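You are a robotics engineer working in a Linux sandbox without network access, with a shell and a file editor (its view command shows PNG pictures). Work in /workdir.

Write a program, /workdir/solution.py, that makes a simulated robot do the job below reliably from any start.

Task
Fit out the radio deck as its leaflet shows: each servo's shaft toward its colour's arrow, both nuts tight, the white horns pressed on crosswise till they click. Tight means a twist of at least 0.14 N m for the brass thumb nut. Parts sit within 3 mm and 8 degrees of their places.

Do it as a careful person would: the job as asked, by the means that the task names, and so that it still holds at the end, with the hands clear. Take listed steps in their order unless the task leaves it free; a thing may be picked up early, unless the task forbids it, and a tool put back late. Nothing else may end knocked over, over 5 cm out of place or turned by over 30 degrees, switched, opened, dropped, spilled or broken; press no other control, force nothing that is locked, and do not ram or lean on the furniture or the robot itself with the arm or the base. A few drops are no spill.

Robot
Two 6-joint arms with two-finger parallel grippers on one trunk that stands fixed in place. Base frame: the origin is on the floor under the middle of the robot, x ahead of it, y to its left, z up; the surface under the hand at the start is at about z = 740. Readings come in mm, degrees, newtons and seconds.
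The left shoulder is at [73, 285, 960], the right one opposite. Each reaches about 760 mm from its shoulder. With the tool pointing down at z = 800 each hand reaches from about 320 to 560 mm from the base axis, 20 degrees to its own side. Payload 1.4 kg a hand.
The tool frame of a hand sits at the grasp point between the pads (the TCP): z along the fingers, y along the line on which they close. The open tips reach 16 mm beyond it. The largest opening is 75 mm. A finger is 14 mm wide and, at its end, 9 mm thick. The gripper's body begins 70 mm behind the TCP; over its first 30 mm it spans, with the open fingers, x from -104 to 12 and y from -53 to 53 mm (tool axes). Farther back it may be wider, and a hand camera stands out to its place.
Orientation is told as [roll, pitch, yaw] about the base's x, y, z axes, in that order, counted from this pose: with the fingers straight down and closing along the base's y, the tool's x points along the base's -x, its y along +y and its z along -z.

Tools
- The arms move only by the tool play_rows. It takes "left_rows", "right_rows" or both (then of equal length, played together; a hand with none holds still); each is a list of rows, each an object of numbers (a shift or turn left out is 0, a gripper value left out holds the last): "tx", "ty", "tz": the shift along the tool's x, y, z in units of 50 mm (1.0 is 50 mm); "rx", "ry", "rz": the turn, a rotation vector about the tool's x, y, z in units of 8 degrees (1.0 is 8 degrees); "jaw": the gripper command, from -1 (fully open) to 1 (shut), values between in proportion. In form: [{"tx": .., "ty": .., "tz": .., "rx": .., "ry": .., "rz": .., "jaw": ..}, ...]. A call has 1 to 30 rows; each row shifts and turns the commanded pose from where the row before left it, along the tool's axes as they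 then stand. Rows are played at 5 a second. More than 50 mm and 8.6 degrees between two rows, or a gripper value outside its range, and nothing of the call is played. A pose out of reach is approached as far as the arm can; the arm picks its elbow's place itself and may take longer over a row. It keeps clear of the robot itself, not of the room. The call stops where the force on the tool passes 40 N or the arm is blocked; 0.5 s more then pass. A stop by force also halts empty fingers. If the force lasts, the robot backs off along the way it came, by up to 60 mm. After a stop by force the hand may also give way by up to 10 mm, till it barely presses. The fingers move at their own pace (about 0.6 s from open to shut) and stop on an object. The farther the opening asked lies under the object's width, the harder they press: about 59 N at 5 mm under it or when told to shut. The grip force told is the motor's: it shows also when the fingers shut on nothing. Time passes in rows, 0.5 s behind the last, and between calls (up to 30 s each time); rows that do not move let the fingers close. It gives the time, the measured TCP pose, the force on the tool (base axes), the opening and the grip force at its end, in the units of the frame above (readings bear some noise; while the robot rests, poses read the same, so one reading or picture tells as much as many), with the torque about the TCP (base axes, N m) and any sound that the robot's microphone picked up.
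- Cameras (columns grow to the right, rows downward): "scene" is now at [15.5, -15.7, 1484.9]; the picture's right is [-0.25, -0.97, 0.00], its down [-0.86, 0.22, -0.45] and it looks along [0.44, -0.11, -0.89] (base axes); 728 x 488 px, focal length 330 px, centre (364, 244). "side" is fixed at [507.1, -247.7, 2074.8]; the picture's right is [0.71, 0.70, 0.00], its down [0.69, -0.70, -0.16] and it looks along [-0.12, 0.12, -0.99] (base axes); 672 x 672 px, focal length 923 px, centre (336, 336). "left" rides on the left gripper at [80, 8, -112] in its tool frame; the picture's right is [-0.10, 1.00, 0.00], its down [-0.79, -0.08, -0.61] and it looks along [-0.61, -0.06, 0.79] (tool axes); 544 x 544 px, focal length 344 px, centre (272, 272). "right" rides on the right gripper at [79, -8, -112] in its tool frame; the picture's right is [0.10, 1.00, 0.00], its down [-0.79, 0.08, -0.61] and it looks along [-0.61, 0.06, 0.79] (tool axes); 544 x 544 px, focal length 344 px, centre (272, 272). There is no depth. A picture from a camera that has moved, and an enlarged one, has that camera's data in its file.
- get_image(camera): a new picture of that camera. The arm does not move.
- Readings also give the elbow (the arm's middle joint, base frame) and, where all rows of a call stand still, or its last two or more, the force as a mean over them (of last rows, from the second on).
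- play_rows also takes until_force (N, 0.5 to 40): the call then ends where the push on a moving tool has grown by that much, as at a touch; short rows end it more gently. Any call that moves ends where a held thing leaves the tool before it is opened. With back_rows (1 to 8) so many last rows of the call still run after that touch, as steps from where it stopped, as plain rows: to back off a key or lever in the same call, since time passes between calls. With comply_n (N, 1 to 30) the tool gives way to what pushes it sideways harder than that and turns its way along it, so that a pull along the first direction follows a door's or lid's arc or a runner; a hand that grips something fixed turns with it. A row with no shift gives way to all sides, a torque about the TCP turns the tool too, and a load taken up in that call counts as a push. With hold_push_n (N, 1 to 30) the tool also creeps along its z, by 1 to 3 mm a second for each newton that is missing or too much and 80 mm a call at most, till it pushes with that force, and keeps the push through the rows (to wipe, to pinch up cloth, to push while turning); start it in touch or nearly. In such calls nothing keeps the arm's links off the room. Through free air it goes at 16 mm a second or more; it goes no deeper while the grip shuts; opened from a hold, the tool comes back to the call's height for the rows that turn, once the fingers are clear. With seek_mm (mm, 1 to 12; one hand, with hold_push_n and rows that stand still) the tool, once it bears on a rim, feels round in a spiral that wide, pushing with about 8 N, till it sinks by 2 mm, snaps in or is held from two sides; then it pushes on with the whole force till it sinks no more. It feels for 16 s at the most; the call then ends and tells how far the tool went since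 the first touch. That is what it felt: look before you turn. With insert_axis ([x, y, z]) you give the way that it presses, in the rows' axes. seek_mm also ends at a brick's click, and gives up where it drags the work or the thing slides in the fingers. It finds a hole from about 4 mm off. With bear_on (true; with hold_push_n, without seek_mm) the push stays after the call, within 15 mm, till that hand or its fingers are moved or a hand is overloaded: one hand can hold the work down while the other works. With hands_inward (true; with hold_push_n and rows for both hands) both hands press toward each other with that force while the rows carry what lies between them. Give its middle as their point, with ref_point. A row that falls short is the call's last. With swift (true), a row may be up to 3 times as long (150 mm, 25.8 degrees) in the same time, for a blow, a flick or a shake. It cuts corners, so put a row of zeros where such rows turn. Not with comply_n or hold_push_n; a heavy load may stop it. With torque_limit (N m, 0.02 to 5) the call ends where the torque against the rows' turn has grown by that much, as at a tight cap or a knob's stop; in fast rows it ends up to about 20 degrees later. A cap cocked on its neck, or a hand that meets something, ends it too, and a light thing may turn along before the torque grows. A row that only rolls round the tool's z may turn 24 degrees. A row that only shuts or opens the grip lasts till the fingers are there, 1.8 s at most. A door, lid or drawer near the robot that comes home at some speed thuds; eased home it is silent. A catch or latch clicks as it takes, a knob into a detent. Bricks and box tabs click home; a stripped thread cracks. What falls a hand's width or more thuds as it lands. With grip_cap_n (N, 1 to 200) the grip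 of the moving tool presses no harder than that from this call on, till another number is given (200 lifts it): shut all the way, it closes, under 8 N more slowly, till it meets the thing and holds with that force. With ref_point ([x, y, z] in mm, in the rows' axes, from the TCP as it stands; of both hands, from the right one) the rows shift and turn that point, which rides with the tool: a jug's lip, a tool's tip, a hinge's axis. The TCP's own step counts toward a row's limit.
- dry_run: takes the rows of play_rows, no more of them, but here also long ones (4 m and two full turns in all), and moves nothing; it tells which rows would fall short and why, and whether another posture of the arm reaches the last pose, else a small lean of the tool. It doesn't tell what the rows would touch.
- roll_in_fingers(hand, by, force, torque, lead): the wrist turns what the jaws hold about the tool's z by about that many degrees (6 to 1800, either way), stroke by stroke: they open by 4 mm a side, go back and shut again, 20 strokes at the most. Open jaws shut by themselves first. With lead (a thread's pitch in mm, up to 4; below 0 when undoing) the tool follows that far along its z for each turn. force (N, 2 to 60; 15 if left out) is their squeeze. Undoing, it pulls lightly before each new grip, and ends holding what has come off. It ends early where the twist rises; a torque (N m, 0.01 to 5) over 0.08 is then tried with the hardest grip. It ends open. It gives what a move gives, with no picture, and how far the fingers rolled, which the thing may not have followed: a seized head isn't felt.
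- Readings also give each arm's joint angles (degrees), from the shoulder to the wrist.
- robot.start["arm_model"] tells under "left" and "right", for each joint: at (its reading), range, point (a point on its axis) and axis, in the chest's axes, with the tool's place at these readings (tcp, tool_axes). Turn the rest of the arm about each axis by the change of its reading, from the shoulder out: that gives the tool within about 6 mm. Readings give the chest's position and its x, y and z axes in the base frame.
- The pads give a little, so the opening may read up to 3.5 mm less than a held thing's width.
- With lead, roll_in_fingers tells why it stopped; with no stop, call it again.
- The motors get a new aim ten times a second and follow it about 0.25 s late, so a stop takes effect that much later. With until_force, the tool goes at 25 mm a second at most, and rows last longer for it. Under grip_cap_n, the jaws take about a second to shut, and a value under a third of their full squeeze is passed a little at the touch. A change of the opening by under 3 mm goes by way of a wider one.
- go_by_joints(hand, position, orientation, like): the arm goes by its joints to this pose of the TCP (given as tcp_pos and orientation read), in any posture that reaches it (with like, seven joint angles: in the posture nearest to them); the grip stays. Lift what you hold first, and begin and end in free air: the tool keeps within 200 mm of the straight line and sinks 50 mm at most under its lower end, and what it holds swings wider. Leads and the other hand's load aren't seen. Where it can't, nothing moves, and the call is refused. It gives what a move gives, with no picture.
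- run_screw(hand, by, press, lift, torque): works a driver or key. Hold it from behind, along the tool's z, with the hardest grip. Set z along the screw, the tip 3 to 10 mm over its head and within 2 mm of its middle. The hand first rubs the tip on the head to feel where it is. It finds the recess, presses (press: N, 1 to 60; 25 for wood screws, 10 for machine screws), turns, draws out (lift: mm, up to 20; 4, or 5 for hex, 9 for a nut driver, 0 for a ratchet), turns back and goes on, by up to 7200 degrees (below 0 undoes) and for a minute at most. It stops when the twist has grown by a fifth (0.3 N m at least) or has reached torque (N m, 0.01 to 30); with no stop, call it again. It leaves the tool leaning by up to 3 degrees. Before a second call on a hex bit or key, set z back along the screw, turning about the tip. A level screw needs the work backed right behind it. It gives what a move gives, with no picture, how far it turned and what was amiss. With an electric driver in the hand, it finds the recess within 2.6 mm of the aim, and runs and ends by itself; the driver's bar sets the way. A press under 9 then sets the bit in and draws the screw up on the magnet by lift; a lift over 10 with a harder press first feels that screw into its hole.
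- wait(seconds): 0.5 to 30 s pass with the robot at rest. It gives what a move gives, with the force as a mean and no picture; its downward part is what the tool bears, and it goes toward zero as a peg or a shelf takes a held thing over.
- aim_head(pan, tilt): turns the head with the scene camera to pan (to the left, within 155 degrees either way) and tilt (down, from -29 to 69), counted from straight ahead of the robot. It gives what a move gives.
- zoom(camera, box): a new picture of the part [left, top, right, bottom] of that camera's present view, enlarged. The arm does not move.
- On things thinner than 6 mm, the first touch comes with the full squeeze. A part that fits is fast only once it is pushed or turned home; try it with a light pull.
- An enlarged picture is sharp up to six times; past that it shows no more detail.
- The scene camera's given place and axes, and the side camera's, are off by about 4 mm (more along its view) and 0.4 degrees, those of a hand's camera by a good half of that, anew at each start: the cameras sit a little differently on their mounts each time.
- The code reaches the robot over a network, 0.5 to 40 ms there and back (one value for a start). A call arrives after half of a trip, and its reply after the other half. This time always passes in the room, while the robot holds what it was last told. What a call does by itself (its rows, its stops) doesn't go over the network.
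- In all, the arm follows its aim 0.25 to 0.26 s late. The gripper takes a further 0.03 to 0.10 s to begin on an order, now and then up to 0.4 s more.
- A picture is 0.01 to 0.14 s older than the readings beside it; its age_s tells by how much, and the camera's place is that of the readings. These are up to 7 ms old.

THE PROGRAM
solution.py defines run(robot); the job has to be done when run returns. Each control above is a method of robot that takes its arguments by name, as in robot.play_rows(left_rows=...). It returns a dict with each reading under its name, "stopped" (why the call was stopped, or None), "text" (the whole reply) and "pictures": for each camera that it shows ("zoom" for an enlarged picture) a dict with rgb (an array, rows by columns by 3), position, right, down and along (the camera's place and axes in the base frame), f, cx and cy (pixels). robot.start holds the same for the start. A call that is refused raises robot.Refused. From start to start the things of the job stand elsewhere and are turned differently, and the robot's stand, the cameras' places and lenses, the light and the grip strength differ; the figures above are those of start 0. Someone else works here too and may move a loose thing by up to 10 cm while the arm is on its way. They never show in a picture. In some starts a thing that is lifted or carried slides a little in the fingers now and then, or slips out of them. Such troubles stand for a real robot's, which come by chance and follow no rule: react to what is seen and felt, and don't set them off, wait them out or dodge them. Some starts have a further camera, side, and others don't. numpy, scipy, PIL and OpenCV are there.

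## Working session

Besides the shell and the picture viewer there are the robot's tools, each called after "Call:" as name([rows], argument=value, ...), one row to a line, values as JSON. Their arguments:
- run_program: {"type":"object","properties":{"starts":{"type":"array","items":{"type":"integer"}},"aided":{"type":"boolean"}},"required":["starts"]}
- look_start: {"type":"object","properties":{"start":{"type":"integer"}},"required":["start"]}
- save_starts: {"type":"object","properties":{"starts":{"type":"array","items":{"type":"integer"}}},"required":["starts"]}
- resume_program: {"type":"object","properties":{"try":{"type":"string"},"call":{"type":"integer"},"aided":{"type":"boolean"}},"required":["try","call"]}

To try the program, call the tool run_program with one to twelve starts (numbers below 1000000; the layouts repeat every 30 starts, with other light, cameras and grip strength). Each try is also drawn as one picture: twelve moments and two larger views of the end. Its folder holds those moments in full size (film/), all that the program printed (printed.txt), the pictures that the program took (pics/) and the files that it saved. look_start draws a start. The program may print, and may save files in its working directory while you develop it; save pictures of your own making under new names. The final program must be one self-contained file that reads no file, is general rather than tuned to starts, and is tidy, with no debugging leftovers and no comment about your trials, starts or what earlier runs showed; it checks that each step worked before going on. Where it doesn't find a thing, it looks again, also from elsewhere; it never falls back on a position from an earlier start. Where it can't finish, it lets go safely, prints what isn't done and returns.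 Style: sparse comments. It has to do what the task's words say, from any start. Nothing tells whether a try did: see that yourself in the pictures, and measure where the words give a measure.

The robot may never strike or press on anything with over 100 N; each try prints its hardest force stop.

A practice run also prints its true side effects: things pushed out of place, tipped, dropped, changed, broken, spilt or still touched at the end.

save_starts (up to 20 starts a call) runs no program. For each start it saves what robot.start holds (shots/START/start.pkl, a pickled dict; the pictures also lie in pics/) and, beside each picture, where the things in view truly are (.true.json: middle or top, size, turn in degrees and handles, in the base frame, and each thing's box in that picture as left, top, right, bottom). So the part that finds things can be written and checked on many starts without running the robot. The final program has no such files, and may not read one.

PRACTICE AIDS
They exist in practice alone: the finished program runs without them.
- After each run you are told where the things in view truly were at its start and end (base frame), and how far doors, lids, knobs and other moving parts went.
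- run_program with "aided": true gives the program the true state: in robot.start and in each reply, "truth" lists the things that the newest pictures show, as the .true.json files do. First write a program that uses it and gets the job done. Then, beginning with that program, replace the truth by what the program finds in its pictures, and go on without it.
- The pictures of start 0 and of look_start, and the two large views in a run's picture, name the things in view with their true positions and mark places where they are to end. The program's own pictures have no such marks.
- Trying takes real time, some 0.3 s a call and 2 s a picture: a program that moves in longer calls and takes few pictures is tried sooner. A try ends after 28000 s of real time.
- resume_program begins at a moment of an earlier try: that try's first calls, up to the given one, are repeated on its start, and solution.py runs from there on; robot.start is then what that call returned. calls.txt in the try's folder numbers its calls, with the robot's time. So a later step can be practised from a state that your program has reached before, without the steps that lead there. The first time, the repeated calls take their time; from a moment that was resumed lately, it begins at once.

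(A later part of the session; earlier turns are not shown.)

```bash
cd /workdir && cat src/a_geom.py src/b_models.py src/c_vision.py
```

```text
"""Fits out the radio deck: servos, receiver and battery, strap, thumb nuts, horns."""
import itertools

import cv2
import numpy as np
from scipy.ndimage import maximum_filter1d
from scipy.optimize import least_squares
from scipy.spatial import ConvexHull
from scipy.spatial.transform import Rotation

TABLE = 740.0
DOWN = np.diag([-1.0, 1.0, -1.0])


# ---------------------------------------------------------------- poses

def frame(p=(0, 0, 0), R=np.eye(3)):
    T = np.eye(4)
    T[:3, :3], T[:3, 3] = R, p
    return T


def turn(axis, degrees):
    return cv2.Rodrigues(np.radians(degrees) * np.asarray(axis, float))[0]


def flat(x=0.0, y=0.0, z=0.0, yaw=0.0):
    return frame((x, y, z), turn((0, 0, 1), yaw))


def inv(T):
    return frame(-T[:3, :3].T @ T[:3, 3], T[:3, :3].T)


def apply(T, P):
    return np.asarray(P, float) @ T[:3, :3].T + T[:3, 3]


def step(v):
    """The pose for a shift (mm) and a rotation vector (degrees)."""
    return frame(v[:3], turn(v[3:], 1))


def offset(T):
    return np.r_[T[:3, 3], Rotation.from_matrix(T[:3, :3]).as_rotvec(degrees=True)]


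def shifted(T, d):
    return frame(T[:3, 3] + d, T[:3, :3])


def raised(T, dz):
    return shifted(T, (0, 0, dz))


def yaw_of(T):
    return np.degrees(np.arctan2(T[1, 0] - T[0, 1], T[0, 0] + T[1, 1]))


def tilt_of(T):
    return np.degrees(np.arccos(np.clip(T[2, 2], -1, 1)))


def norm(v):
    return np.linalg.norm(v, axis=-1)


# ---------------------------------------------------------------- shapes

class Solid:
    """A convex piece. One without a colour only hides others; a mark is flat and hides nothing."""

    def __init__(self, points, colour=None, mark=False):
        self.points = np.asarray(points, float)
        self.colour, self.mark = colour, mark
        hull = ConvexHull(self.points)
        eq = hull.equations
        self.planes = eq[np.unique(eq.round(4), axis=0, return_index=True)[1]]
        edges = []
        for i, corners in enumerate(hull.simplices):
            for k, j in enumerate(hull.neighbors[i]):
                if j > i and eq[i, :3] @ eq[j, :3] < 0.9999:
                    a, b = self.points[np.delete(corners, k)]
                    edges.append([a, b, eq[i, :3], eq[j, :3]])
        self.edges = np.array(edges)
        self.middle = self.points.mean(0)

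    def span(self, origin, rays, margin=0.0):
        """Where the rays enter and leave it, in multiples of their length."""
        n, d = self.planes[:, :3], self.planes[:, 3] - margin
        slope = rays @ n.T
        slope[np.abs(slope) < 1e-9] = 1e-9
        t = -(n @ origin + d) / slope
        return np.where(slope < 0, t, -np.inf).max(1), np.where(slope > 0, t, np.inf).min(1)

    def gap(self, P):
        return (P @ self.planes[:, :3].T + self.planes[:, 3]).max(-1)


def rect(w, h, x=0.0, y=0.0):
    return np.array([[-w, -h], [w, -h], [w, h], [-w, h]]) / 2 + (x, y)


def disc(r, x=0.0, y=0.0, n=20):
    a = np.arange(n) * 2 * np.pi / n
    return np.c_[x + r * np.cos(a), y + r * np.sin(a)]


def loft(*layers, colour=None, mark=False):
    return Solid(np.vstack([np.c_[outline, np.full(len(outline), z)] for outline, z in layers]), colour, mark)


def prism(outline, z0, z1, colour=None):
    return loft((outline, z0), (outline, z1), colour=colour)


def block(w, h, z0, z1, x=0.0, y=0.0, colour=None):
    return prism(rect(w, h, x, y), z0, z1, colour)


def mark(outline, z, colour):
    return loft((outline, z), (outline, z + 0.04), colour=colour, mark=True)


def mirrored(quarter):
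    return np.vstack([np.multiply(quarter, s) for s in ((1, 1), (1, -1), (-1, 1), (-1, -1))])


SLOTS = {"green": (12.0, 1), "yellow": (-30.0, -1), "red": (-72.0, 1)}
BED_X, BED_Y, STUD_Y = 68.0, 19.0, 48.0
DECK_TOP, STUD_TOP = 44.0, 82.0


def deck_shape():
    top = DECK_TOP
    shape = [block(224, 130, 0, 8), block(210, 119.9, top - 4.1, top, colour="wood"),
             mark(rect(40, 17.9, BED_X, -BED_Y), top + 0.2, "blue"), mark(rect(40, 17.9, BED_X, BED_Y), top + 0.2, "grey")]
    for colour, (x, side) in SLOTS.items():
        shape.append(mark(rect(20.85, 40.8, x), top, "black"))
        shape.append(mark([(x - 8.9, 30.1 * side), (x + 8.9, 30.1 * side), (x, 45.9 * side)], top + 0.2, colour))
    for side in (-1, 1):
        shape.append(prism(disc(2.5, BED_X, side * STUD_Y, 8), top, STUD_TOP))
        for end in (-1, 1):
            x, y = BED_X + 26.1 * end, side * BED_Y
            shape.append(block(2.8, 31, top, top + 5.7, x, y, "black"))
            shape += [block(12.5, 2.8, top, top + 5.7, x - 7.6 * end, y + dy, "black") for dy in (-14.1, 14.1)]
    return shape


def servo_shape(colour):
    shape = [loft((rect(20, 40), 5.7), (rect(20, 40), 35.2), (rect(18, 38), 36.2), colour=colour),
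             block(20, 40, 0, 5.7, colour="black"),
             prism(disc(8.25, 0, 10), 36.2, 39.1, "black"),
             loft((disc(2.9, 0, 10, 12), 39.1), (disc(2.9, 0, 10, 12), 43.5), (disc(1.3, 0, 10, 12), 46)),
             mark(rect(17.1, 17.1, 0, -9.3), 36.3, "white"),
             mark(rect(10.2, 5.5, 0, -12.9), 36.4, "black")]
    for end in (-1, 1):
        shape.append(block(18, 7, 24.5, 27, 0, 23.5 * end, colour))
        shape += [mark(disc(2.5, x, 23.9 * end, 10), 27.3, "black") for x in (-5, 5)]
    return shape


def box_shape(colour):
    return [loft((rect(48, 24), 0.8), (rect(48, 24), 22.8), (rect(45.6, 21.6), 24), colour=colour),
            mark(rect(40.1, 18.05), 24.1, "white")]


def strap_shape():
    return [prism(mirrored([(8, 55), (5, 58)]), 0, 6, "black"), block(15.4, 28, 6, 14, colour="black"),
            *[mark(disc(3.25, 0, y, 12), 6, "grey") for y in (-STUD_Y, STUD_Y)]]


def horn_shape():
    return [prism(mirrored([(0.6, 6.1), (16.4, 3.2), (17.6, 2.6), (18, 1.3)]), 5.9, 9.5, "white"),
            prism(disc(5.7), 0, 5.9, "white"), mark(disc(1.85, n=10), 9.5, "black"),
            *[mark(disc(0.8, x * end, 0, 6), 9.5, "black") for x in (8.4, 12.04, 15.68) for end in (-1, 1)]]


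def nut_shape():
    return [loft(*[(disc(r, n=24), z) for r, z in ((10, 0), (10.8, 0.8), (10.8, 9.3), (10.3, 10.1))], colour="yellow"),
            mark(disc(5.02, n=14), 10.1, "grey")]


def finger_shape(side):
    """In the tool's frame, with the pad at y = 0."""
    def piece(*layers, colour=None):
        return Solid([(x, y * side, z) for z, x0, x1, y0, y1 in layers for x in (x0, x1) for y in (y0, y1)], colour)
    return [piece((16, -6.2, 4.9, 0.55, 2.5), (15, -6.9, 5.6, 0.15, 2.9), (-60, -71.4, 5, 2.5, 16.8), colour="black"),
            piece((-9, -25, 6, 3, 7), (-52, -60, 6, 4, 26))]


DECK = deck_shape()
HOLDER = [block(4, 4, 12, 17), block(36, 170, 0, 12, colour="wood")]
FINGERS = {side: finger_shape(side) for side in (-1, 1)}
PALM = [block(108, 130, -200, -53, -46)]


# ---------------------------------------------------------------- pictures

COLOURS = ["grey", "black", "white", "red", "green", "blue", "yellow", "wood"]


def shades(smooth):
    """How much there is of each of COLOURS, in steps that make a clear edge; the first is always nil."""
    L = np.log(smooth ** 2 / 255 + 8)
    r, g, b = np.moveaxis(L, -1, 0)
    return np.stack([0 * r, -L.max(-1) / 0.25, L.min(-1) / 0.05, (r - g) / 0.3, (g - r) / 0.25, (b - r) / 0.3,
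                     (g - b) / 0.3, (r - b) / 0.1], -1)


class View:
    """One picture; pose is the camera's place in the room, screens are (shape, pose in the camera) in front."""

    def __init__(self, picture, pose=None, screens=()):
        self.rgb = picture["rgb"]
        self.f, self.centre = picture["f"], np.array([picture["cx"], picture["cy"]]) - 0.5
        self.size = np.array(self.rgb.shape[1::-1])
        axes = np.c_[picture["right"], picture["down"], picture["along"]]
        self.told = frame(picture["position"], Rotation.from_matrix(axes).as_matrix())
        self.pose = self.told if pose is None else pose
        self.screens = list(screens)
        self.smooth = cv2.GaussianBlur(np.sqrt(self.rgb.astype(np.float32) * 255), (0, 0), 0.7)

    def pixels(self, P):
        return self.centre + self.f * P[..., :2] / np.maximum(P[..., 2:], 1.0)

    def rays(self, uv):
        uv = np.asarray(uv, float)
        return np.concatenate([(uv - self.centre) / self.f, np.ones(uv.shape[:-1] + (1,))], -1)

    def ground(self, uv, z):
        d = self.rays(uv) @ self.pose[:3, :3].T
        return self.pose[:3, 3] + d * (z - self.pose[2, 3]) / np.minimum(d[..., 2:], -0.05)

    def inside(self, uv, border=2):
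        return ((uv >= border) & (uv < self.size - 1 - border)).all(-1)


def hidden(P, shape, T, margin):
    """Which of the camera-frame points P lie behind the shape at pose T."""
    eye, rays = inv(T)[:3, 3], P @ T[:3, :3]
    out = np.zeros(len(P), bool)
    for solid in shape:
        if not solid.mark and len(P):
            near, far = solid.span(eye, rays, margin)
            out |= (near < far) & (near < 0.999) & (far > 0)
    return out


def outline(view, shape, T, screens, spacing=4.0):
    """Points on the visible contours of a shape, with their inward normals in the picture and their colours."""
    eye = inv(T)[:3, 3]
    A, B, owner = [], [], []
    for k, solid in enumerate(shape):
        if solid.colour and not (solid.mark and eye[2] < solid.middle[2]):
            a, b, n1, n2 = solid.edges.transpose(1, 0, 2)
            rim = (((eye - a) * n1).sum(1) > 0) != (((eye - a) * n2).sum(1) > 0)
            A.append(a[rim]), B.append(b[rim]), owner.append(np.full(rim.sum(), k))
    A, B, owner = map(np.concatenate, (A, B, owner))
    depth = np.maximum(np.minimum(apply(T, A)[:, 2], apply(T, B)[:, 2]), 80)
    length = norm(np.cross(B - A, A - eye)) / norm(A - eye) * view.f / depth
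    count = np.where(length > 1.0, np.ceil(length / spacing), 0).astype(int)
    i = np.repeat(np.arange(len(A)), count)
    t = (np.arange(len(i)) - np.repeat(np.cumsum(count) - count, count) + 0.5) / count[i]
    P, along, owner = A[i] + t[:, None] * (B - A)[i], (B - A)[i], owner[i]
    colours = np.array([COLOURS.index(solid.colour or "grey") for solid in shape])[owner]
    inward = np.cross(along, P - eye)
    inward *= (np.sign((inward * (np.array([solid.middle for solid in shape])[owner] - P)).sum(1)) / norm(inward))[:, None]
    Q = apply(T, P)
    keep = view.inside(view.pixels(Q), 3) & (Q[:, 2] > 30)
    keep[keep] = ~hidden(Q[keep], shape, T, -0.15)
    for other, pose in screens:
        keep[keep] = ~hidden(Q[keep], other, pose, 0.7)
    for k, solid in enumerate(shape):
        twins = keep & (colours == COLOURS.index(solid.colour or "grey")) & (owner != k)
        if solid.colour and not solid.mark and twins.any():
            twins &= ~np.array([other.mark for other in shape])[owner]
            near, far = solid.span(eye, P[twins] - 0.3 * inward[twins] - eye)
            keep[twins] = near > far
    normal = (inward[keep] @ T[:3, :3].T)[:, :2]
    return P[keep], normal / norm(normal)[:, None], colours[keep]


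def edge_candidates(view, uv, normal, colours, reach, keep=4):
    """The best edges across each contour point that have its colour inside: their distances (px) and weights."""
    s = np.arange(-reach - 3, reach + 4, dtype=np.float32)
    line = uv[:, None] + s[:, None] * normal[:, None]
    profile = 0
    for k in (-1.2, 0, 1.2):
        at = (line + k * (normal[:, ::-1] * (1, -1))[:, None]).astype(np.float32)
        profile = profile + cv2.remap(view.smooth, at[..., 0], at[..., 1], cv2.INTER_LINEAR,
                                      borderMode=cv2.BORDER_REPLICATE) / 3
    g = norm(profile[:, 3:-1] - profile[:, 1:-3])
    left, mid, right = g[:, :-2], g[:, 1:-1], g[:, 2:]
    shade = shades(profile)[np.arange(len(uv)), :, colours]
    fits = np.clip(shade[:, 5:-1] - shade[:, 1:-5] + (colours == 0)[:, None], 0, 1)
    where = s[3:-3] + 0.5 * (left - right) / np.minimum(left - 2 * mid + right, -1e-3)
    weight = np.where((mid >= left) & (mid > right) & (mid > 4), fits * mid ** 2 / (mid ** 2 + 15.0 ** 2), 0)
    best = np.argsort(-weight, axis=1)[:, :keep]
    return np.take_along_axis(where, best, 1), np.take_along_axis(weight, best, 1)


def fit_edges(view, shape, T0, sigma, reach, screens=(), start=None, axes=np.eye(3)):
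    """Refines a pose in the camera's frame. sigma: how far it may lie from T0, along and about the given axes.

    Gives the pose, the share of its contour that was found, and what the picture tells of it (6 x 6)."""
    basis = np.kron(np.eye(2), axes)
    prior = basis @ np.diag(1 / np.asarray(sigma, float) ** 2) @ basis.T
    T = T0 if start is None else start
    screens = view.screens + list(screens)
    scale = view.f / np.clip(T[2, 3], 120, 2000)
    grain = np.hypot(0.5, 0.12 * scale)
    reach = max(5 * grain, reach * scale)
    while True:
        P, normal, colours = outline(view, shape, T, screens)
        if len(P) < 8:
            return T, 0.0, np.zeros((6, 6))
        uv0 = view.pixels(apply(T, P))
        where, weight = edge_candidates(view, uv0, normal, colours, int(np.ceil(reach)))
        final = reach <= 5 * grain
        for width in np.geomspace(reach * 0.6, 1.4 * grain if final else reach * 0.25, 5):
            Q = apply(T, P)
            uv = view.pixels(Q)
            d = where - ((uv - uv0) * normal).sum(1)[:, None]
            like = weight * np.exp(-0.5 * (d / width) ** 2)
            like /= like.sum(1, keepdims=True) + 0.15
            w = like.sum(1)
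            r = (like * d).sum(1) / (w + 1e-9)
            g = np.c_[normal * view.f, -((uv - view.centre) * normal).sum(1)] / Q[:, 2:] @ T[:3, :3]
            J = np.c_[g, np.radians(np.cross(P, g))]
            w = w * min(1.0, 30 / len(P)) / max(grain, 0.4 * width) ** 2
            H = J.T @ (J * w[:, None])
            T = T @ step(np.linalg.solve(H + prior, J.T @ (w * r) - prior @ offset(inv(T0) @ T)))
        if final:
            return T, float(((np.abs(d) < 2.5 * grain) & (weight > 0.08)).any(1).mean()), H
        reach = max(5 * grain, reach * 0.45)


def search(view, shape, T0, shift, spin, axes=np.eye(3), keep=3):
    """Likely poses in the camera's frame: slid along the first two axes, turned about the third through the first solid."""
    radius = max(norm(solid.points).max() for solid in shape)
    cell = max(0.8, radius / 60, shift / 25, T0[2, 3] / view.f)
    k = min(1.0, T0[2, 3] / view.f / cell)
    small = cv2.GaussianBlur(cv2.resize(view.smooth, None, fx=k, fy=k, interpolation=cv2.INTER_AREA), (0, 0), 0.9)
    gy, gx = np.gradient(small, axis=(0, 1))
    tensor = np.stack([gx * gx, 2 * gx * gy, gy * gy]).sum(-1)
    slopes = np.gradient(shades(small), axis=(1, 0))
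    slides = 1.3 * cell * np.arange(-int(shift / cell / 1.3), int(shift / cell / 1.3) + 1)
    slides = np.stack(np.meshgrid(slides, slides), -1).reshape(-1, 2) @ axes[:, :2].T
    turns = int(spin * radius / cell / 130 + 0.5)
    tried = []
    for angle in np.linspace(-spin, spin, 2 * turns + 1) if turns else [0]:
        T = T0 @ frame(shape[0].middle, turn(axes[:, 2], angle)) @ frame(-shape[0].middle)
        P, normal, colours = outline(view, shape, T, [], 2.5 * max(1.0, len(shape) / 6) / k)
        Q = apply(T, P) + (slides @ T0[:3, :3].T)[:, None]
        uv = view.pixels(Q)
        u, v = np.moveaxis(np.clip((uv + 0.5) * k, 0, np.array(small.shape[1::-1]) - 1).astype(int), -1, 0)
        xx, xy, yy = tensor[:, v, u]
        nx, ny = normal.T
        across = xx * nx * nx + xy * nx * ny + yy * ny * ny
        fits = np.clip(6 * (slopes[0][v, u, colours] * nx + slopes[1][v, u, colours] * ny) + (colours == 0), 0, 1)
        score = (view.inside(uv) * fits * across ** 2 / ((xx + yy + 3.0 ** 2) * (xx + yy + 1e-6))).sum(1) / (len(P) + 5)
        tried += [(score[i], shifted(T, T0[:3, :3] @ slides[i])) for i in np.argsort(-score)[:12]]
    best = []
    for score, T in sorted(tried, key=lambda way: -way[0]):
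        apart = [offset(inv(other) @ T) for _, other in best]
        if all(norm(d[:3]) + np.radians(norm(d[3:])) * radius / 2 > 4 * cell for d in apart):
            best.append((score, T))
        if len(best) == keep or score < 0.75 * best[0][0]:
            break
    return [T for _, T in best]
```

```bash
cd /workdir && cat src/d_kin.py src/e_arm.py src/f_room.py src/g_parts.py
```

```text
# ---------------------------------------------------------------- arm geometry

BASE = {"right": np.array([60.0, -300.0, 960.0]), "left": np.array([60.0, 300.0, 960.0])}
SHOULDER, UPPER, FORE, CRANK, WRIST = 20.0, 264.0, 252.3, 13.76, 73.9
TOOL = np.array([43.8, 0.0, 166.5])
LOWEST = np.array([-148, -88, CRANK + 12, -88, -88, -118])
HIGHEST = np.array([148, 118, 175, 88, 88, 118])


def links(hand, q):
    """Elbow, wrist and tool for joint angles counted as on the right arm, the fifth from its middle."""
    a, b = np.radians([q[1], q[1] + q[2] - CRANK])
    plane = turn((0, 0, 1), q[0])
    elbow = BASE[hand] + plane @ [SHOULDER + UPPER * np.sin(a), 0, UPPER * np.cos(a)]
    W = plane @ turn((0, 1, 0), q[1] + q[2] + q[3] - 180)
    wrist = elbow + plane @ [FORE * np.sin(b), 0, FORE * np.cos(b)] - WRIST * W[:, 2]
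    R = W @ turn((1, 0, 0), -q[4]) @ turn((0, 0, 1), -q[5]) @ DOWN
    return elbow, frame(wrist, W), frame(wrist + R @ TOOL, R)


def forward(hand, q):
    return links(hand, q)[2]


def leeway(q):
    """Degrees to the nearest joint stop or to the stretched elbow; below zero out of reach."""
    return min((q - LOWEST).min(), (HIGHEST - q).min())


def joints(hand, T):
    """Joint angles for one pose or a stack of poses."""
    R = T[..., :3, :3]
    w = T[..., :3, 3] - R @ TOOL - BASE[hand]
    q1 = np.arctan2(w[..., 1], w[..., 0])
    out = np.stack([np.cos(q1), np.sin(q1), 0 * q1], -1)
    side = np.stack([-np.sin(q1), np.cos(q1), 0 * q1], -1)
    z = R[..., 2]
    pitch = np.arctan2(-(z * out).sum(-1), -z[..., 2])
    q5 = -np.arcsin(np.clip((z * side).sum(-1), -1, 1))
    q6 = np.arctan2((R[..., 0] * side).sum(-1), (R[..., 1] * side).sum(-1))
    r = (w * out).sum(-1) - SHOULDER + WRIST * np.sin(pitch)
    h = w[..., 2] + WRIST * np.cos(pitch)
    bend = np.arccos(np.clip((r * r + h * h - UPPER ** 2 - FORE ** 2) / (2 * UPPER * FORE), -1, 1))
    q2 = np.arctan2(r, h) - np.arctan2(FORE * np.sin(bend), UPPER + FORE * np.cos(bend))
    q3 = bend + np.radians(CRANK)
    return np.degrees(np.stack([q1, q2, q3, np.pi + pitch - q2 - q3, q5, q6], -1))


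# ---------------------------------------------------------------- one arm

class Trouble(Exception):
    """A step did not work."""


def bend(q, errors):
    """How far the links lie from their motors' readings: fixed offsets and the sag under their weight."""
    a, b, c = np.radians([q[1], q[1] + q[2] - CRANK, q[1] + q[2] + q[3]])
    levers = np.cumsum([140 * np.sin(c), FORE * np.sin(b), UPPER * np.sin(a)]) / (100, 250, 400)
    return errors[:6] + np.r_[0, errors[6:10] * np.r_[levers[::-1], np.sin(np.radians(q[4]))], 0]


def between(A, B, mm=35.0, degrees=7.0):
    """Evenly spaced poses from A to B, without A."""
    shift, spin = B[:3, 3] - A[:3, 3], offset(inv(A) @ B)[3:]
    n = int(max(1, np.ceil(norm(shift) / mm), np.ceil(norm(spin) / degrees)))
    return [frame(A[:3, 3] + shift * k / n, A[:3, :3] @ turn(spin, k / n)) for k in range(1, n + 1)]


class Arm:
    """Poses are true ones, as far as they are known; only read and aim are in the motors' terms."""

    def __init__(self, robot, hand):
        self.robot, self.hand = robot, hand
        self.errors = np.zeros(10)
        self.sightings = []
        self.part = self.held = self.grasp = None
        self.parked = self.mounted = self.clicked = False
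        self.free_moves = 4
        self.take(robot.start)
        self.aim = self.read
        self.camera = View(robot.start["pictures"][hand])
        self.mount = inv(self.read) @ self.camera.told

    def take(self, reply):
        get = lambda name: reply[f"{self.hand}_{name}"]
        R = Rotation.from_euler("xyz", get("orientation"), degrees=True).as_matrix()
        self.read = frame(get("tcp_pos"), R @ DOWN)
        self.q = joints(self.hand, self.read)
        self.width = get("grip_width")
        lines = reply.get("text", "").split("\n")
        self.stopped = reply.get("stopped") or any("out of reach" in line for line in lines)
        self.clicked |= any(line.startswith("heard") and ("snap" in line or "click" in line) for line in lines)

    @property
    def pose(self):
        return forward(self.hand, self.q + bend(self.q, self.errors))

    @property
    def lead(self):
        """How far the aim lies under the tool: about 2 N for each mm."""
        return self.read[2, 3] - self.aim[2, 3]

    def command(self, T):
        true = q = joints(self.hand, T)
        for _ in range(2):
            q = true - bend(q, self.errors)
        return forward(self.hand, np.clip(q, LOWEST + (1, 1, -4, 1, 1, 1), HIGHEST - 1))

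    def play(self, aims, opening=None, **options):
        """Plays motor poses; gives whether all of them ran."""
        aims = [T for A, B in zip([self.aim] + aims, aims) for T in between(A, B, 48, 8.4)]
        for first in range(0, len(aims), 30):
            rows = []
            for T in aims[first:first + 30]:
                v = offset(inv(self.aim) @ T) / (50, 50, 50, 8, 8, 8)
                rows.append(dict(zip(("tx", "ty", "tz", "rx", "ry", "rz"), v.tolist())))
                if opening is not None:
                    rows[-1]["jaw"] = float(np.clip(1 - opening / 37.5, -1, 1))
                self.aim = T
            self.take(self.robot.play_rows(**{f"{self.hand}_rows": rows}, **options))
            if self.stopped:
                self.aim, self.free_moves = self.read, 1
                return False
        return True

    def follow(self, path, opening=None):
        """Goes through free air and comes to rest. After a stop, that also shows where the robot's own aim lies."""
        if not self.play([self.command(T) for T in path], opening):
            raise Trouble(f"the {self.hand} arm was stopped on its way")
        for _ in range(4):
            before = self.read
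            self.play([self.aim])
            if norm(offset(inv(before) @ self.read)) < 1:
                break
        miss = offset(inv(self.aim) @ self.read)
        self.free_moves = 1.5 if norm(miss) > 15 else self.free_moves + 1
        self.aim = self.aim @ step(miss / self.free_moves)

    def move(self, T, opening=None, mm=35.0, **options):
        return self.play(between(self.aim, self.command(T), mm), opening, **options)

    def nudge(self, T, mm=10.0, **options):
        """Moves the aim by as much as the tool lies from T."""
        goal = self.command(T)
        aim = frame(self.aim[:3, 3] + goal[:3, 3] - self.read[:3, 3], self.aim[:3, :3] @ self.read[:3, :3].T @ goal[:3, :3])
        return self.play(between(self.aim, aim, mm), **options)

    def grip(self, opening, **options):
        self.play([self.aim], opening, **options)

    def settle(self, T, tolerance=0.5, tries=6, axes=np.eye(3)):
        """Works the tool to T against the joints' friction."""
        goal = self.command(T)
        for _ in range(tries):
            miss = goal[:3, 3] - self.read[:3, 3]
            spin = offset(inv(self.read) @ goal)[3:]
            if norm(axes @ miss) < tolerance and norm(spin) < tolerance:
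                return True
            self.play([frame(self.aim[:3, 3] + 0.6 * miss, self.aim[:3, :3] @ turn(spin, 0.6))])
        return False

    def creep(self, T, down=1.5, lead=4.5):
        """A small step down that keeps the tool in line with T; lead bounds how hard it pushes."""
        goal, here = self.command(raised(T, self.pose[2, 3] - down - T[2, 3])), self.read[:3, 3]
        p = self.aim[:3, 3] + np.r_[0.5 * (goal[:2, 3] - here[:2]), -down]
        R = self.aim[:3, :3] @ turn(offset(inv(self.read) @ goal)[3:], 0.5)
        R = self.read[:3, :3] @ turn(np.clip(offset(frame(R=self.read[:3, :3].T @ R))[3:], -1.5, 1.5), 1)
        self.play([frame(np.clip(p, here - (5, 5, lead), here + 5), R)])

    def lower(self, T, lead=9.0):
        """Creeps down to T, or till the tool rests on something; gives the height that is left."""
        for _ in range(25):
            height = self.pose[2, 3] - T[2, 3]
            if height < 0.7:
                break
            if self.lead > lead - 0.3:
                self.relax()
                break
            self.creep(T, np.clip(height + max(0, 2 - self.lead), 1.2, 3), lead)
        return self.pose[2, 3] - T[2, 3]

    def check_hold(self):
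        if self.width < self.grasp.width - 6:
            raise Trouble(f"the {self.part.kind.name} has slipped out of the fingers")

    def relax(self):
        self.play([raised(self.read, -1)])

    def screens(self):
        tool = inv(self.mount)
        return [(FINGERS[side], tool @ flat(0, side * self.width / 2)) for side in (-1, 1)] + [(PALM, tool)]

    def look(self, points=None, least=150):
        """A picture from the hand, enlarged around the given points."""
        camera = self.pose @ self.mount
        if points is None:
            picture = self.robot.get_image(camera=self.hand)["pictures"][self.hand]
        else:
            whole = self.camera
            uv = np.clip(whole.pixels(apply(inv(camera), points)), 0, whole.size)
            half = np.clip(np.ptp(uv, axis=0).max() + 30, least, whole.size.min()) / 2
            middle = np.clip((uv.min(0) + uv.max(0)) / 2, half, whole.size - half)
            box = np.r_[np.ceil(middle - half), np.floor(middle + half)]
            picture = self.robot.zoom(camera=self.hand, box=box.tolist())["pictures"]["zoom"]
        return View(picture, camera, self.screens())

    def find_mount(self):
        """Places the camera on the hand by where it sees the open fingertips."""
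        shape = [Solid(solid.points + (0, side * 37.5, 0), solid.colour)
                 for side in (-1, 1) for solid in FINGERS[side]] + PALM
        view = self.look(apply(self.pose, [(0, -46, 16), (0, 46, 16), (-30, 0, -15)]))
        view.screens = []
        T, found, _ = fit_edges(view, shape, inv(self.mount), (2, 2, 2.5, 0.15, 0.15, 0.15), 5)
        if found > 0.75:
            self.mount = inv(T)
        return found > 0.75


def calibrate(arm, deck, deck_too):
    """Fits the arm's errors, and if asked the deck's place, to its sightings of the deck and of the horn holder.

    Of the holder only this is known: it stands on the table, square to the robot."""
    spread = np.array([1, 1.5, 1.5, 1.5, 2.5, 2.5, 0.7, 0.7, 1, 0.7])
    noise = {True: np.diag([0.7, 0.7, 0.5, 0.15, 0.15, 0.15]) ** 2, False: np.diag([300, 300, 1, 0.5, 1, 0.15]) ** 2}
    weights = [np.linalg.cholesky(np.linalg.inv(np.linalg.inv(H + 1e-4 * np.eye(6)) + noise[holder is None])).T
               for _, _, H, holder in arm.sightings]

    def place(x):
        return flat(x[0], x[1], TABLE, x[2]) if deck_too else deck

    def misfit(x):
        return np.concatenate([x[3:] / spread] + [
            W @ offset(inv(forward(arm.hand, q + bend(q, x[3:])) @ arm.mount @ T) @ (place(x) if holder is None else holder))
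            for (q, T, _, holder), W in zip(arm.sightings, weights)])

    x = np.r_[deck[:2, 3], yaw_of(deck), arm.errors]
    for loss in ("linear", "soft_l1"):
        x = least_squares(misfit, x, loss=loss, f_scale=2.0, max_nfev=10).x
    arm.errors = x[3:]
    return place(x)


# ---------------------------------------------------------------- keeping clear

def wire(solid, spacing=5.0):
    return np.vstack([np.linspace(a, b, int(norm(b - a) / spacing) + 2) for a, b, _, _ in solid.edges])


FINGER = Solid([(x, y, z) for z, xs, ys in ((16, (-7, 6), (0, 4)), (-54, (-74, 7), (0, 27))) for x in xs for y in ys])
HAND = [block(116, 106, -100, -68, -46), block(104, 80, -70, -54, -46), block(30, 30, -128, -96, 82)]
FINGER_WIRE, HAND_WIRE = wire(FINGER, 6), np.vstack([wire(solid, 25) for solid in HAND])
WRIST_WIRE = np.array([(x, y, z) for x in (30, 92) for y, z in disc(34, n=10)])


def arm_points(hand, q):
    """Points and radii that cover the arm behind its fingers."""
    elbow, wrist, tool = links(hand, q)
    balls = np.vstack([apply(tool, [(-TOOL[0], 0, z) for z in (-110, -140, -170)]),
                       np.linspace(apply(wrist, (0, 0, WRIST)), elbow, 6)])
    points = np.vstack([apply(tool, HAND_WIRE), apply(wrist, WRIST_WIRE)])
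    return np.vstack([balls, points]), np.r_[[31] * 3, [40] * 6, np.zeros(len(points))]


class Obstacles:
    def __init__(self, walls, things):
        """Both are lists of (solid, pose); only things are small enough to poke into the hand."""
        planes = [np.c_[n := solid.planes[:, :3] @ T[:3, :3].T, solid.planes[:, 3] - n @ T[:3, 3]]
                  for solid, T in walls + things]
        self.planes = np.vstack(planes)
        self.firsts = np.cumsum([0] + [len(p) for p in planes[:-1]])
        self.points = np.vstack([apply(T, wire(solid)) for solid, T in things] + [np.zeros((1, 3))])

    def gap(self, P):
        return np.maximum.reduceat(P @ self.planes[:, :3].T + self.planes[:, 3], self.firsts, axis=1).min(1)

    def near(self, T):
        return apply(inv(T), self.points[norm(self.points - T[:3, 3]) < 170])

    def finger_gap(self, T, opening):
        finger, near = FINGER_WIRE + (0, opening / 2, 0), self.near(T)
        near[:, 1] = np.abs(near[:, 1]) - opening / 2
        return np.r_[self.gap(apply(T, np.vstack([finger, finger * (1, -1, 1)]))), FINGER.gap(near)].min()

    def arm_gap(self, hand, T):
        (P, radii), near = arm_points(hand, joints(hand, T)), self.near(T)
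        return np.concatenate([self.gap(P) - radii, *(solid.gap(near) for solid in HAND)]).min()


STAND = [(block(348, 900, 760, 864), frame()),
         *[(prism(disc(72, *base[:2], 8), 850, 1010), frame()) for base in BASE.values()]]

# The workplace, counted from the horn holder's foot.
SURFACE = block(4000, 4000, -100, 0)
WALLS = [block(4000, 500, -100, 2000, y=-345 - 250),
         Solid([(x, y, z) for x, z in ((40, 0), (230, 270), (600, 270), (600, 0)) for y in (-900, 900)]),
         block(500, 4000, -100, 2000, x=230 + 250)]
FITTINGS = [block(36, 170, 0, 12), *[block(4, 4, 12, 17.5, y=y) for y in (-60, 0, 60)],
            block(100, 100, 0, 12, -190, 340), block(64, 64, 0, 100, -190, 340), block(24, 190, 95, 112, -190, 350),
            block(38, 38, 100, 154, -190, 340), block(50, 210, 0, 40, -25, 330)]
WORK_AREA = np.array([[-345, -350], [33, 280]])

DECK_BULK = [block(224, 130, 0, 9), block(210, 120, 9, DECK_TOP),
             *[block(5, 5, DECK_TOP, STUD_TOP, BED_X, y) for y in (-STUD_Y, STUD_Y)],
             *[block(55, 31, DECK_TOP, DECK_TOP + 6, BED_X, y) for y in (-BED_Y, BED_Y)]]


# ---------------------------------------------------------------- parts and how to hold them

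LEANS = range(-35, 50, 5)


class Grasp:
    """The hand's poses in the part's frame: entry before the fingers shut, tool once the part lies flat between them.

    tip and top are the heights between which the pads bear. Only a plain grasp is exact enough to fit a part with."""

    def __init__(self, base, width, tip, top, cost=0.0, lean=0, roll=0, along=0, skew=0):
        sin = lambda degrees: np.sin(np.radians(abs(degrees)))
        self.width, self.span, self.lean = width, width * (1 + 2.2 * sin(skew) + sin(roll) / 4), lean
        self.plain = not (roll or along or skew)
        self.cost = cost + min((lean / 12) ** 2, abs(lean) / 6) + abs(roll) / 3 + abs(along) / 6 + abs(skew) / 15
        R = turn((0, 1, 0), -lean) @ DOWN
        tip += 6.5 * sin(lean)
        beyond = max((top - tip) / 2, 1.5) / np.cos(np.radians(lean))
        tips = np.r_[R[0, 2] * beyond + along, 0, tip]
        self.tool = base @ frame(tips - 16 * R[:, 2], R)
        lift = max(0, (width / 2 + 6) * sin(roll) - (tip - 2))
        self.entry = base @ flat(yaw=skew) @ frame(tips + (0, 0, lift), turn((1, 0, 0), roll) @ R) @ flat(z=-16)
        self.sound = tip + lift + width / 2 * sin(roll) < top - 2


def grasps(yaws, width, tip, top, cost=0.0, alongs=(0,), deep=None, skews=()):
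    """All ways to take an upright part by one pair of sides; slanted ones take it lower down, at deep."""
    found = [Grasp(flat(yaw=yaw), width, deep if roll and deep else tip, top, cost, lean, roll, along)
             for yaw in yaws for lean in LEANS for roll in (0, -8, 8, -16, 16, -25, 25, -35, 35)
             for along in alongs if not roll or lean % 10 == 0]
    found += [Grasp(flat(yaw=yaw), width, tip, top, cost, lean, skew=skew) for yaw in yaws for lean in LEANS for skew in skews]
    return [grasp for grasp in found if grasp.sound]


class Kind:
    """patch: the colour by which it is first noticed, that patch's size, and how far it may lie from the middle.

    rests: turns (axis, degrees) that lay it on another side. pinches: (axis, height, width) to take it by from there."""

    def __init__(self, name, shape, bulk, ways, period, patch, rests, pinches, count=1):
        self.name, self.shape, self.bulk, self.period = name, shape, bulk, period
        self.patch, self.pinches, self.count = patch, pinches, count
        self.rests = [np.eye(3)] + [turn(*rest) for rest in rests]
        self.grasps = sorted(ways, key=lambda grasp: grasp.cost)
        self.corners = np.vstack([solid.points for solid in bulk])
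        self.wire = np.vstack([wire(solid, 3) for solid in bulk])
        self.radius = norm(self.corners[:, :2]).max()

    def foot(self, T):
        return apply(T, self.corners)[:, 2].min()

    def height(self, T):
        return np.ptp(apply(T, self.corners)[:, 2])

    def laid(self, R, P):
        """Its pose when turned by R and resting over the point P."""
        T = frame(P - R @ self.shape[0].middle, R)
        return raised(T, P[2] - self.foot(T))

    def levelled(self, T):
        """Takes out a slight tilt from the nearest way to rest."""
        up = max((T[:3, :3] @ R[2] for R in self.rests), key=lambda up: up[2])
        return frame(T[:3, 3], turn(np.cross(up, Z), np.degrees(1)) @ T[:3, :3]) if up[2] > 0.994 else T

    def lying_grasps(self, pose):
        ways, itself = [], Obstacles([], [(solid, pose) for solid in self.bulk])
        for axis, z, width in self.pinches:
            y, middle = pose[:3, :3] @ axis, apply(pose, (0, 0, z))
            y[2] *= abs(y[2]) > 0.25
            if abs(y[2]) < 0.6:
                x, height = np.cross(y, Z), middle[2] - self.foot(pose)
                R = np.array([x, y, np.cross(x, y)])
                base = inv(pose) @ frame(middle, R.T / norm(R)) @ flat(z=-height)
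                ways += [Grasp(base @ flat(yaw=yaw), width, tip, 2 * height - tip + 2, cost, lean) for yaw in (0, 180)
                         for lean in LEANS for cost, tip in ((0, max(2, height - 7)), (3, max(4, height - 3)))]
        return sorted((grasp for grasp in ways if itself.finger_gap(pose @ grasp.entry, grasp.width + 6) > 0),
                      key=lambda grasp: grasp.cost)


X, Y, Z = np.eye(3)
LENGTHWAYS, CROSSWAYS = (0, 180), (90, -90)
SERVO_GRASPS = grasps(CROSSWAYS, 20, 27, 36, alongs=(0, -10, 10), deep=20) + grasps(LENGTHWAYS, 40, 28.5, 36, 1.5)
SERVOS = {colour: Kind(colour + " servo", servo_shape(colour),
                       [block(20, 40, 0, 36.5), block(18, 54, 24, 27.5), block(12, 12, 36, 46, y=10)],
                       SERVO_GRASPS, 360, (colour, 40, 22),
                       [(Y, 90), (Y, -90), (X, 74), (X, -74)], [(X, 20, 20), (Y, 25.8, 54)]) for colour in SLOTS}
BOX_GRASPS = grasps(LENGTHWAYS, 24, 11, 24, alongs=(0, -14, 14)) + grasps(CROSSWAYS, 48, 11, 24, 0.5)
RECEIVER, BATTERY = (Kind(name, box_shape(colour), [block(48, 24, 0, 24)], BOX_GRASPS, 180, patch,
                          [(X, 90), (Y, 90)], [(X, 12, 48), (Y, 12, 24), (Z, 12, 24)])
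                     for name, colour, patch in (("receiver", "grey", ("white", 28, 16)), ("battery", "blue", ("blue", 44, 24))))
STRAP = Kind("strap", strap_shape(), [block(16, 116, 0, 6), block(16, 28, 6, 14)],
             grasps(CROSSWAYS, 16, 2.5, 14, alongs=(0, -9, 9)) + grasps(LENGTHWAYS, 28, 7.5, 14, 2), 180, ("black", 45, 50),
             [(Y, 90), (Y, 180)], [(X, 7, 16), (Y, 14, 28), (Z, 7, 14)])
NUT = Kind("nut", nut_shape(), [prism(disc(11, n=8), 0, 10)], grasps(range(0, 360, 15), 21.4, 2, 10), 15, ("yellow", 22, 10),
           [(X, 90)], [(X, 5, 21.4), (Y, 5, 21.4)], 2)
HORN = Kind("horn", horn_shape(), [prism(mirrored([(1, 6.1), (18, 3.2)]), 0, 9.5)],
            grasps(CROSSWAYS, 36, 2, 9.5) + grasps(LENGTHWAYS, 12.2, 2, 9.5, 2.5, skews=(-54, -36, -18, 18, 36, 54)),
            180, ("white", 18, 12), [(X, 90), (X, 180)], [(X, 7.7, 36), (Y, 6, 12.2)], 3)
KINDS = [*SERVOS.values(), BATTERY, RECEIVER, STRAP, NUT, HORN]


class Part:
    def __init__(self, kind, pose):
        self.kind, self.pose, self.fitted = kind, pose, False
        self.tried = []

    @property
    def upright(self):
        return tilt_of(self.pose) < 7

    @property
    def middle(self):
        return apply(self.pose, self.kind.shape[0].middle)

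    @property
    def grasps(self):
        return self.kind.grasps if self.upright else self.kind.lying_grasps(self.pose)


class Place:
    """pose: in the deck's frame. A part meets the rim that high above it, and is surely in that deep under the rim."""

    def __init__(self, name, kind, pose, rim, deep):
        self.name, self.kind, self.pose, self.rim, self.deep = name, kind, pose, rim, deep
        self.part, self.done, self.height = None, False, rim - 3


def places():
    """In the leaflet's order."""
    return [*(Place(f"{colour} servo", SERVOS[colour], flat(x, 0, DECK_TOP - 25.3, 90 - 90 * side), 25.3, 3.5)
              for colour, (x, side) in SLOTS.items()),
            Place("receiver", RECEIVER, flat(BED_X, BED_Y, DECK_TOP), 6, 3.5),
            Place("battery", BATTERY, flat(BED_X, -BED_Y, DECK_TOP), 6, 3.5),
            Place("strap", STRAP, flat(BED_X, 0, DECK_TOP + 24), 14, 3.5),
            *(Place(f"nut by the {name}", NUT, flat(BED_X, side * STUD_Y, DECK_TOP + 30), 8, 1.5)
              for name, side in (("receiver", 1), ("battery", -1))),
            *(Place(f"horn on the {colour} servo", HORN, flat(x, 10 * side, DECK_TOP + 13.8), 7, 2.5)
              for colour, (x, side) in SLOTS.items())]
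```

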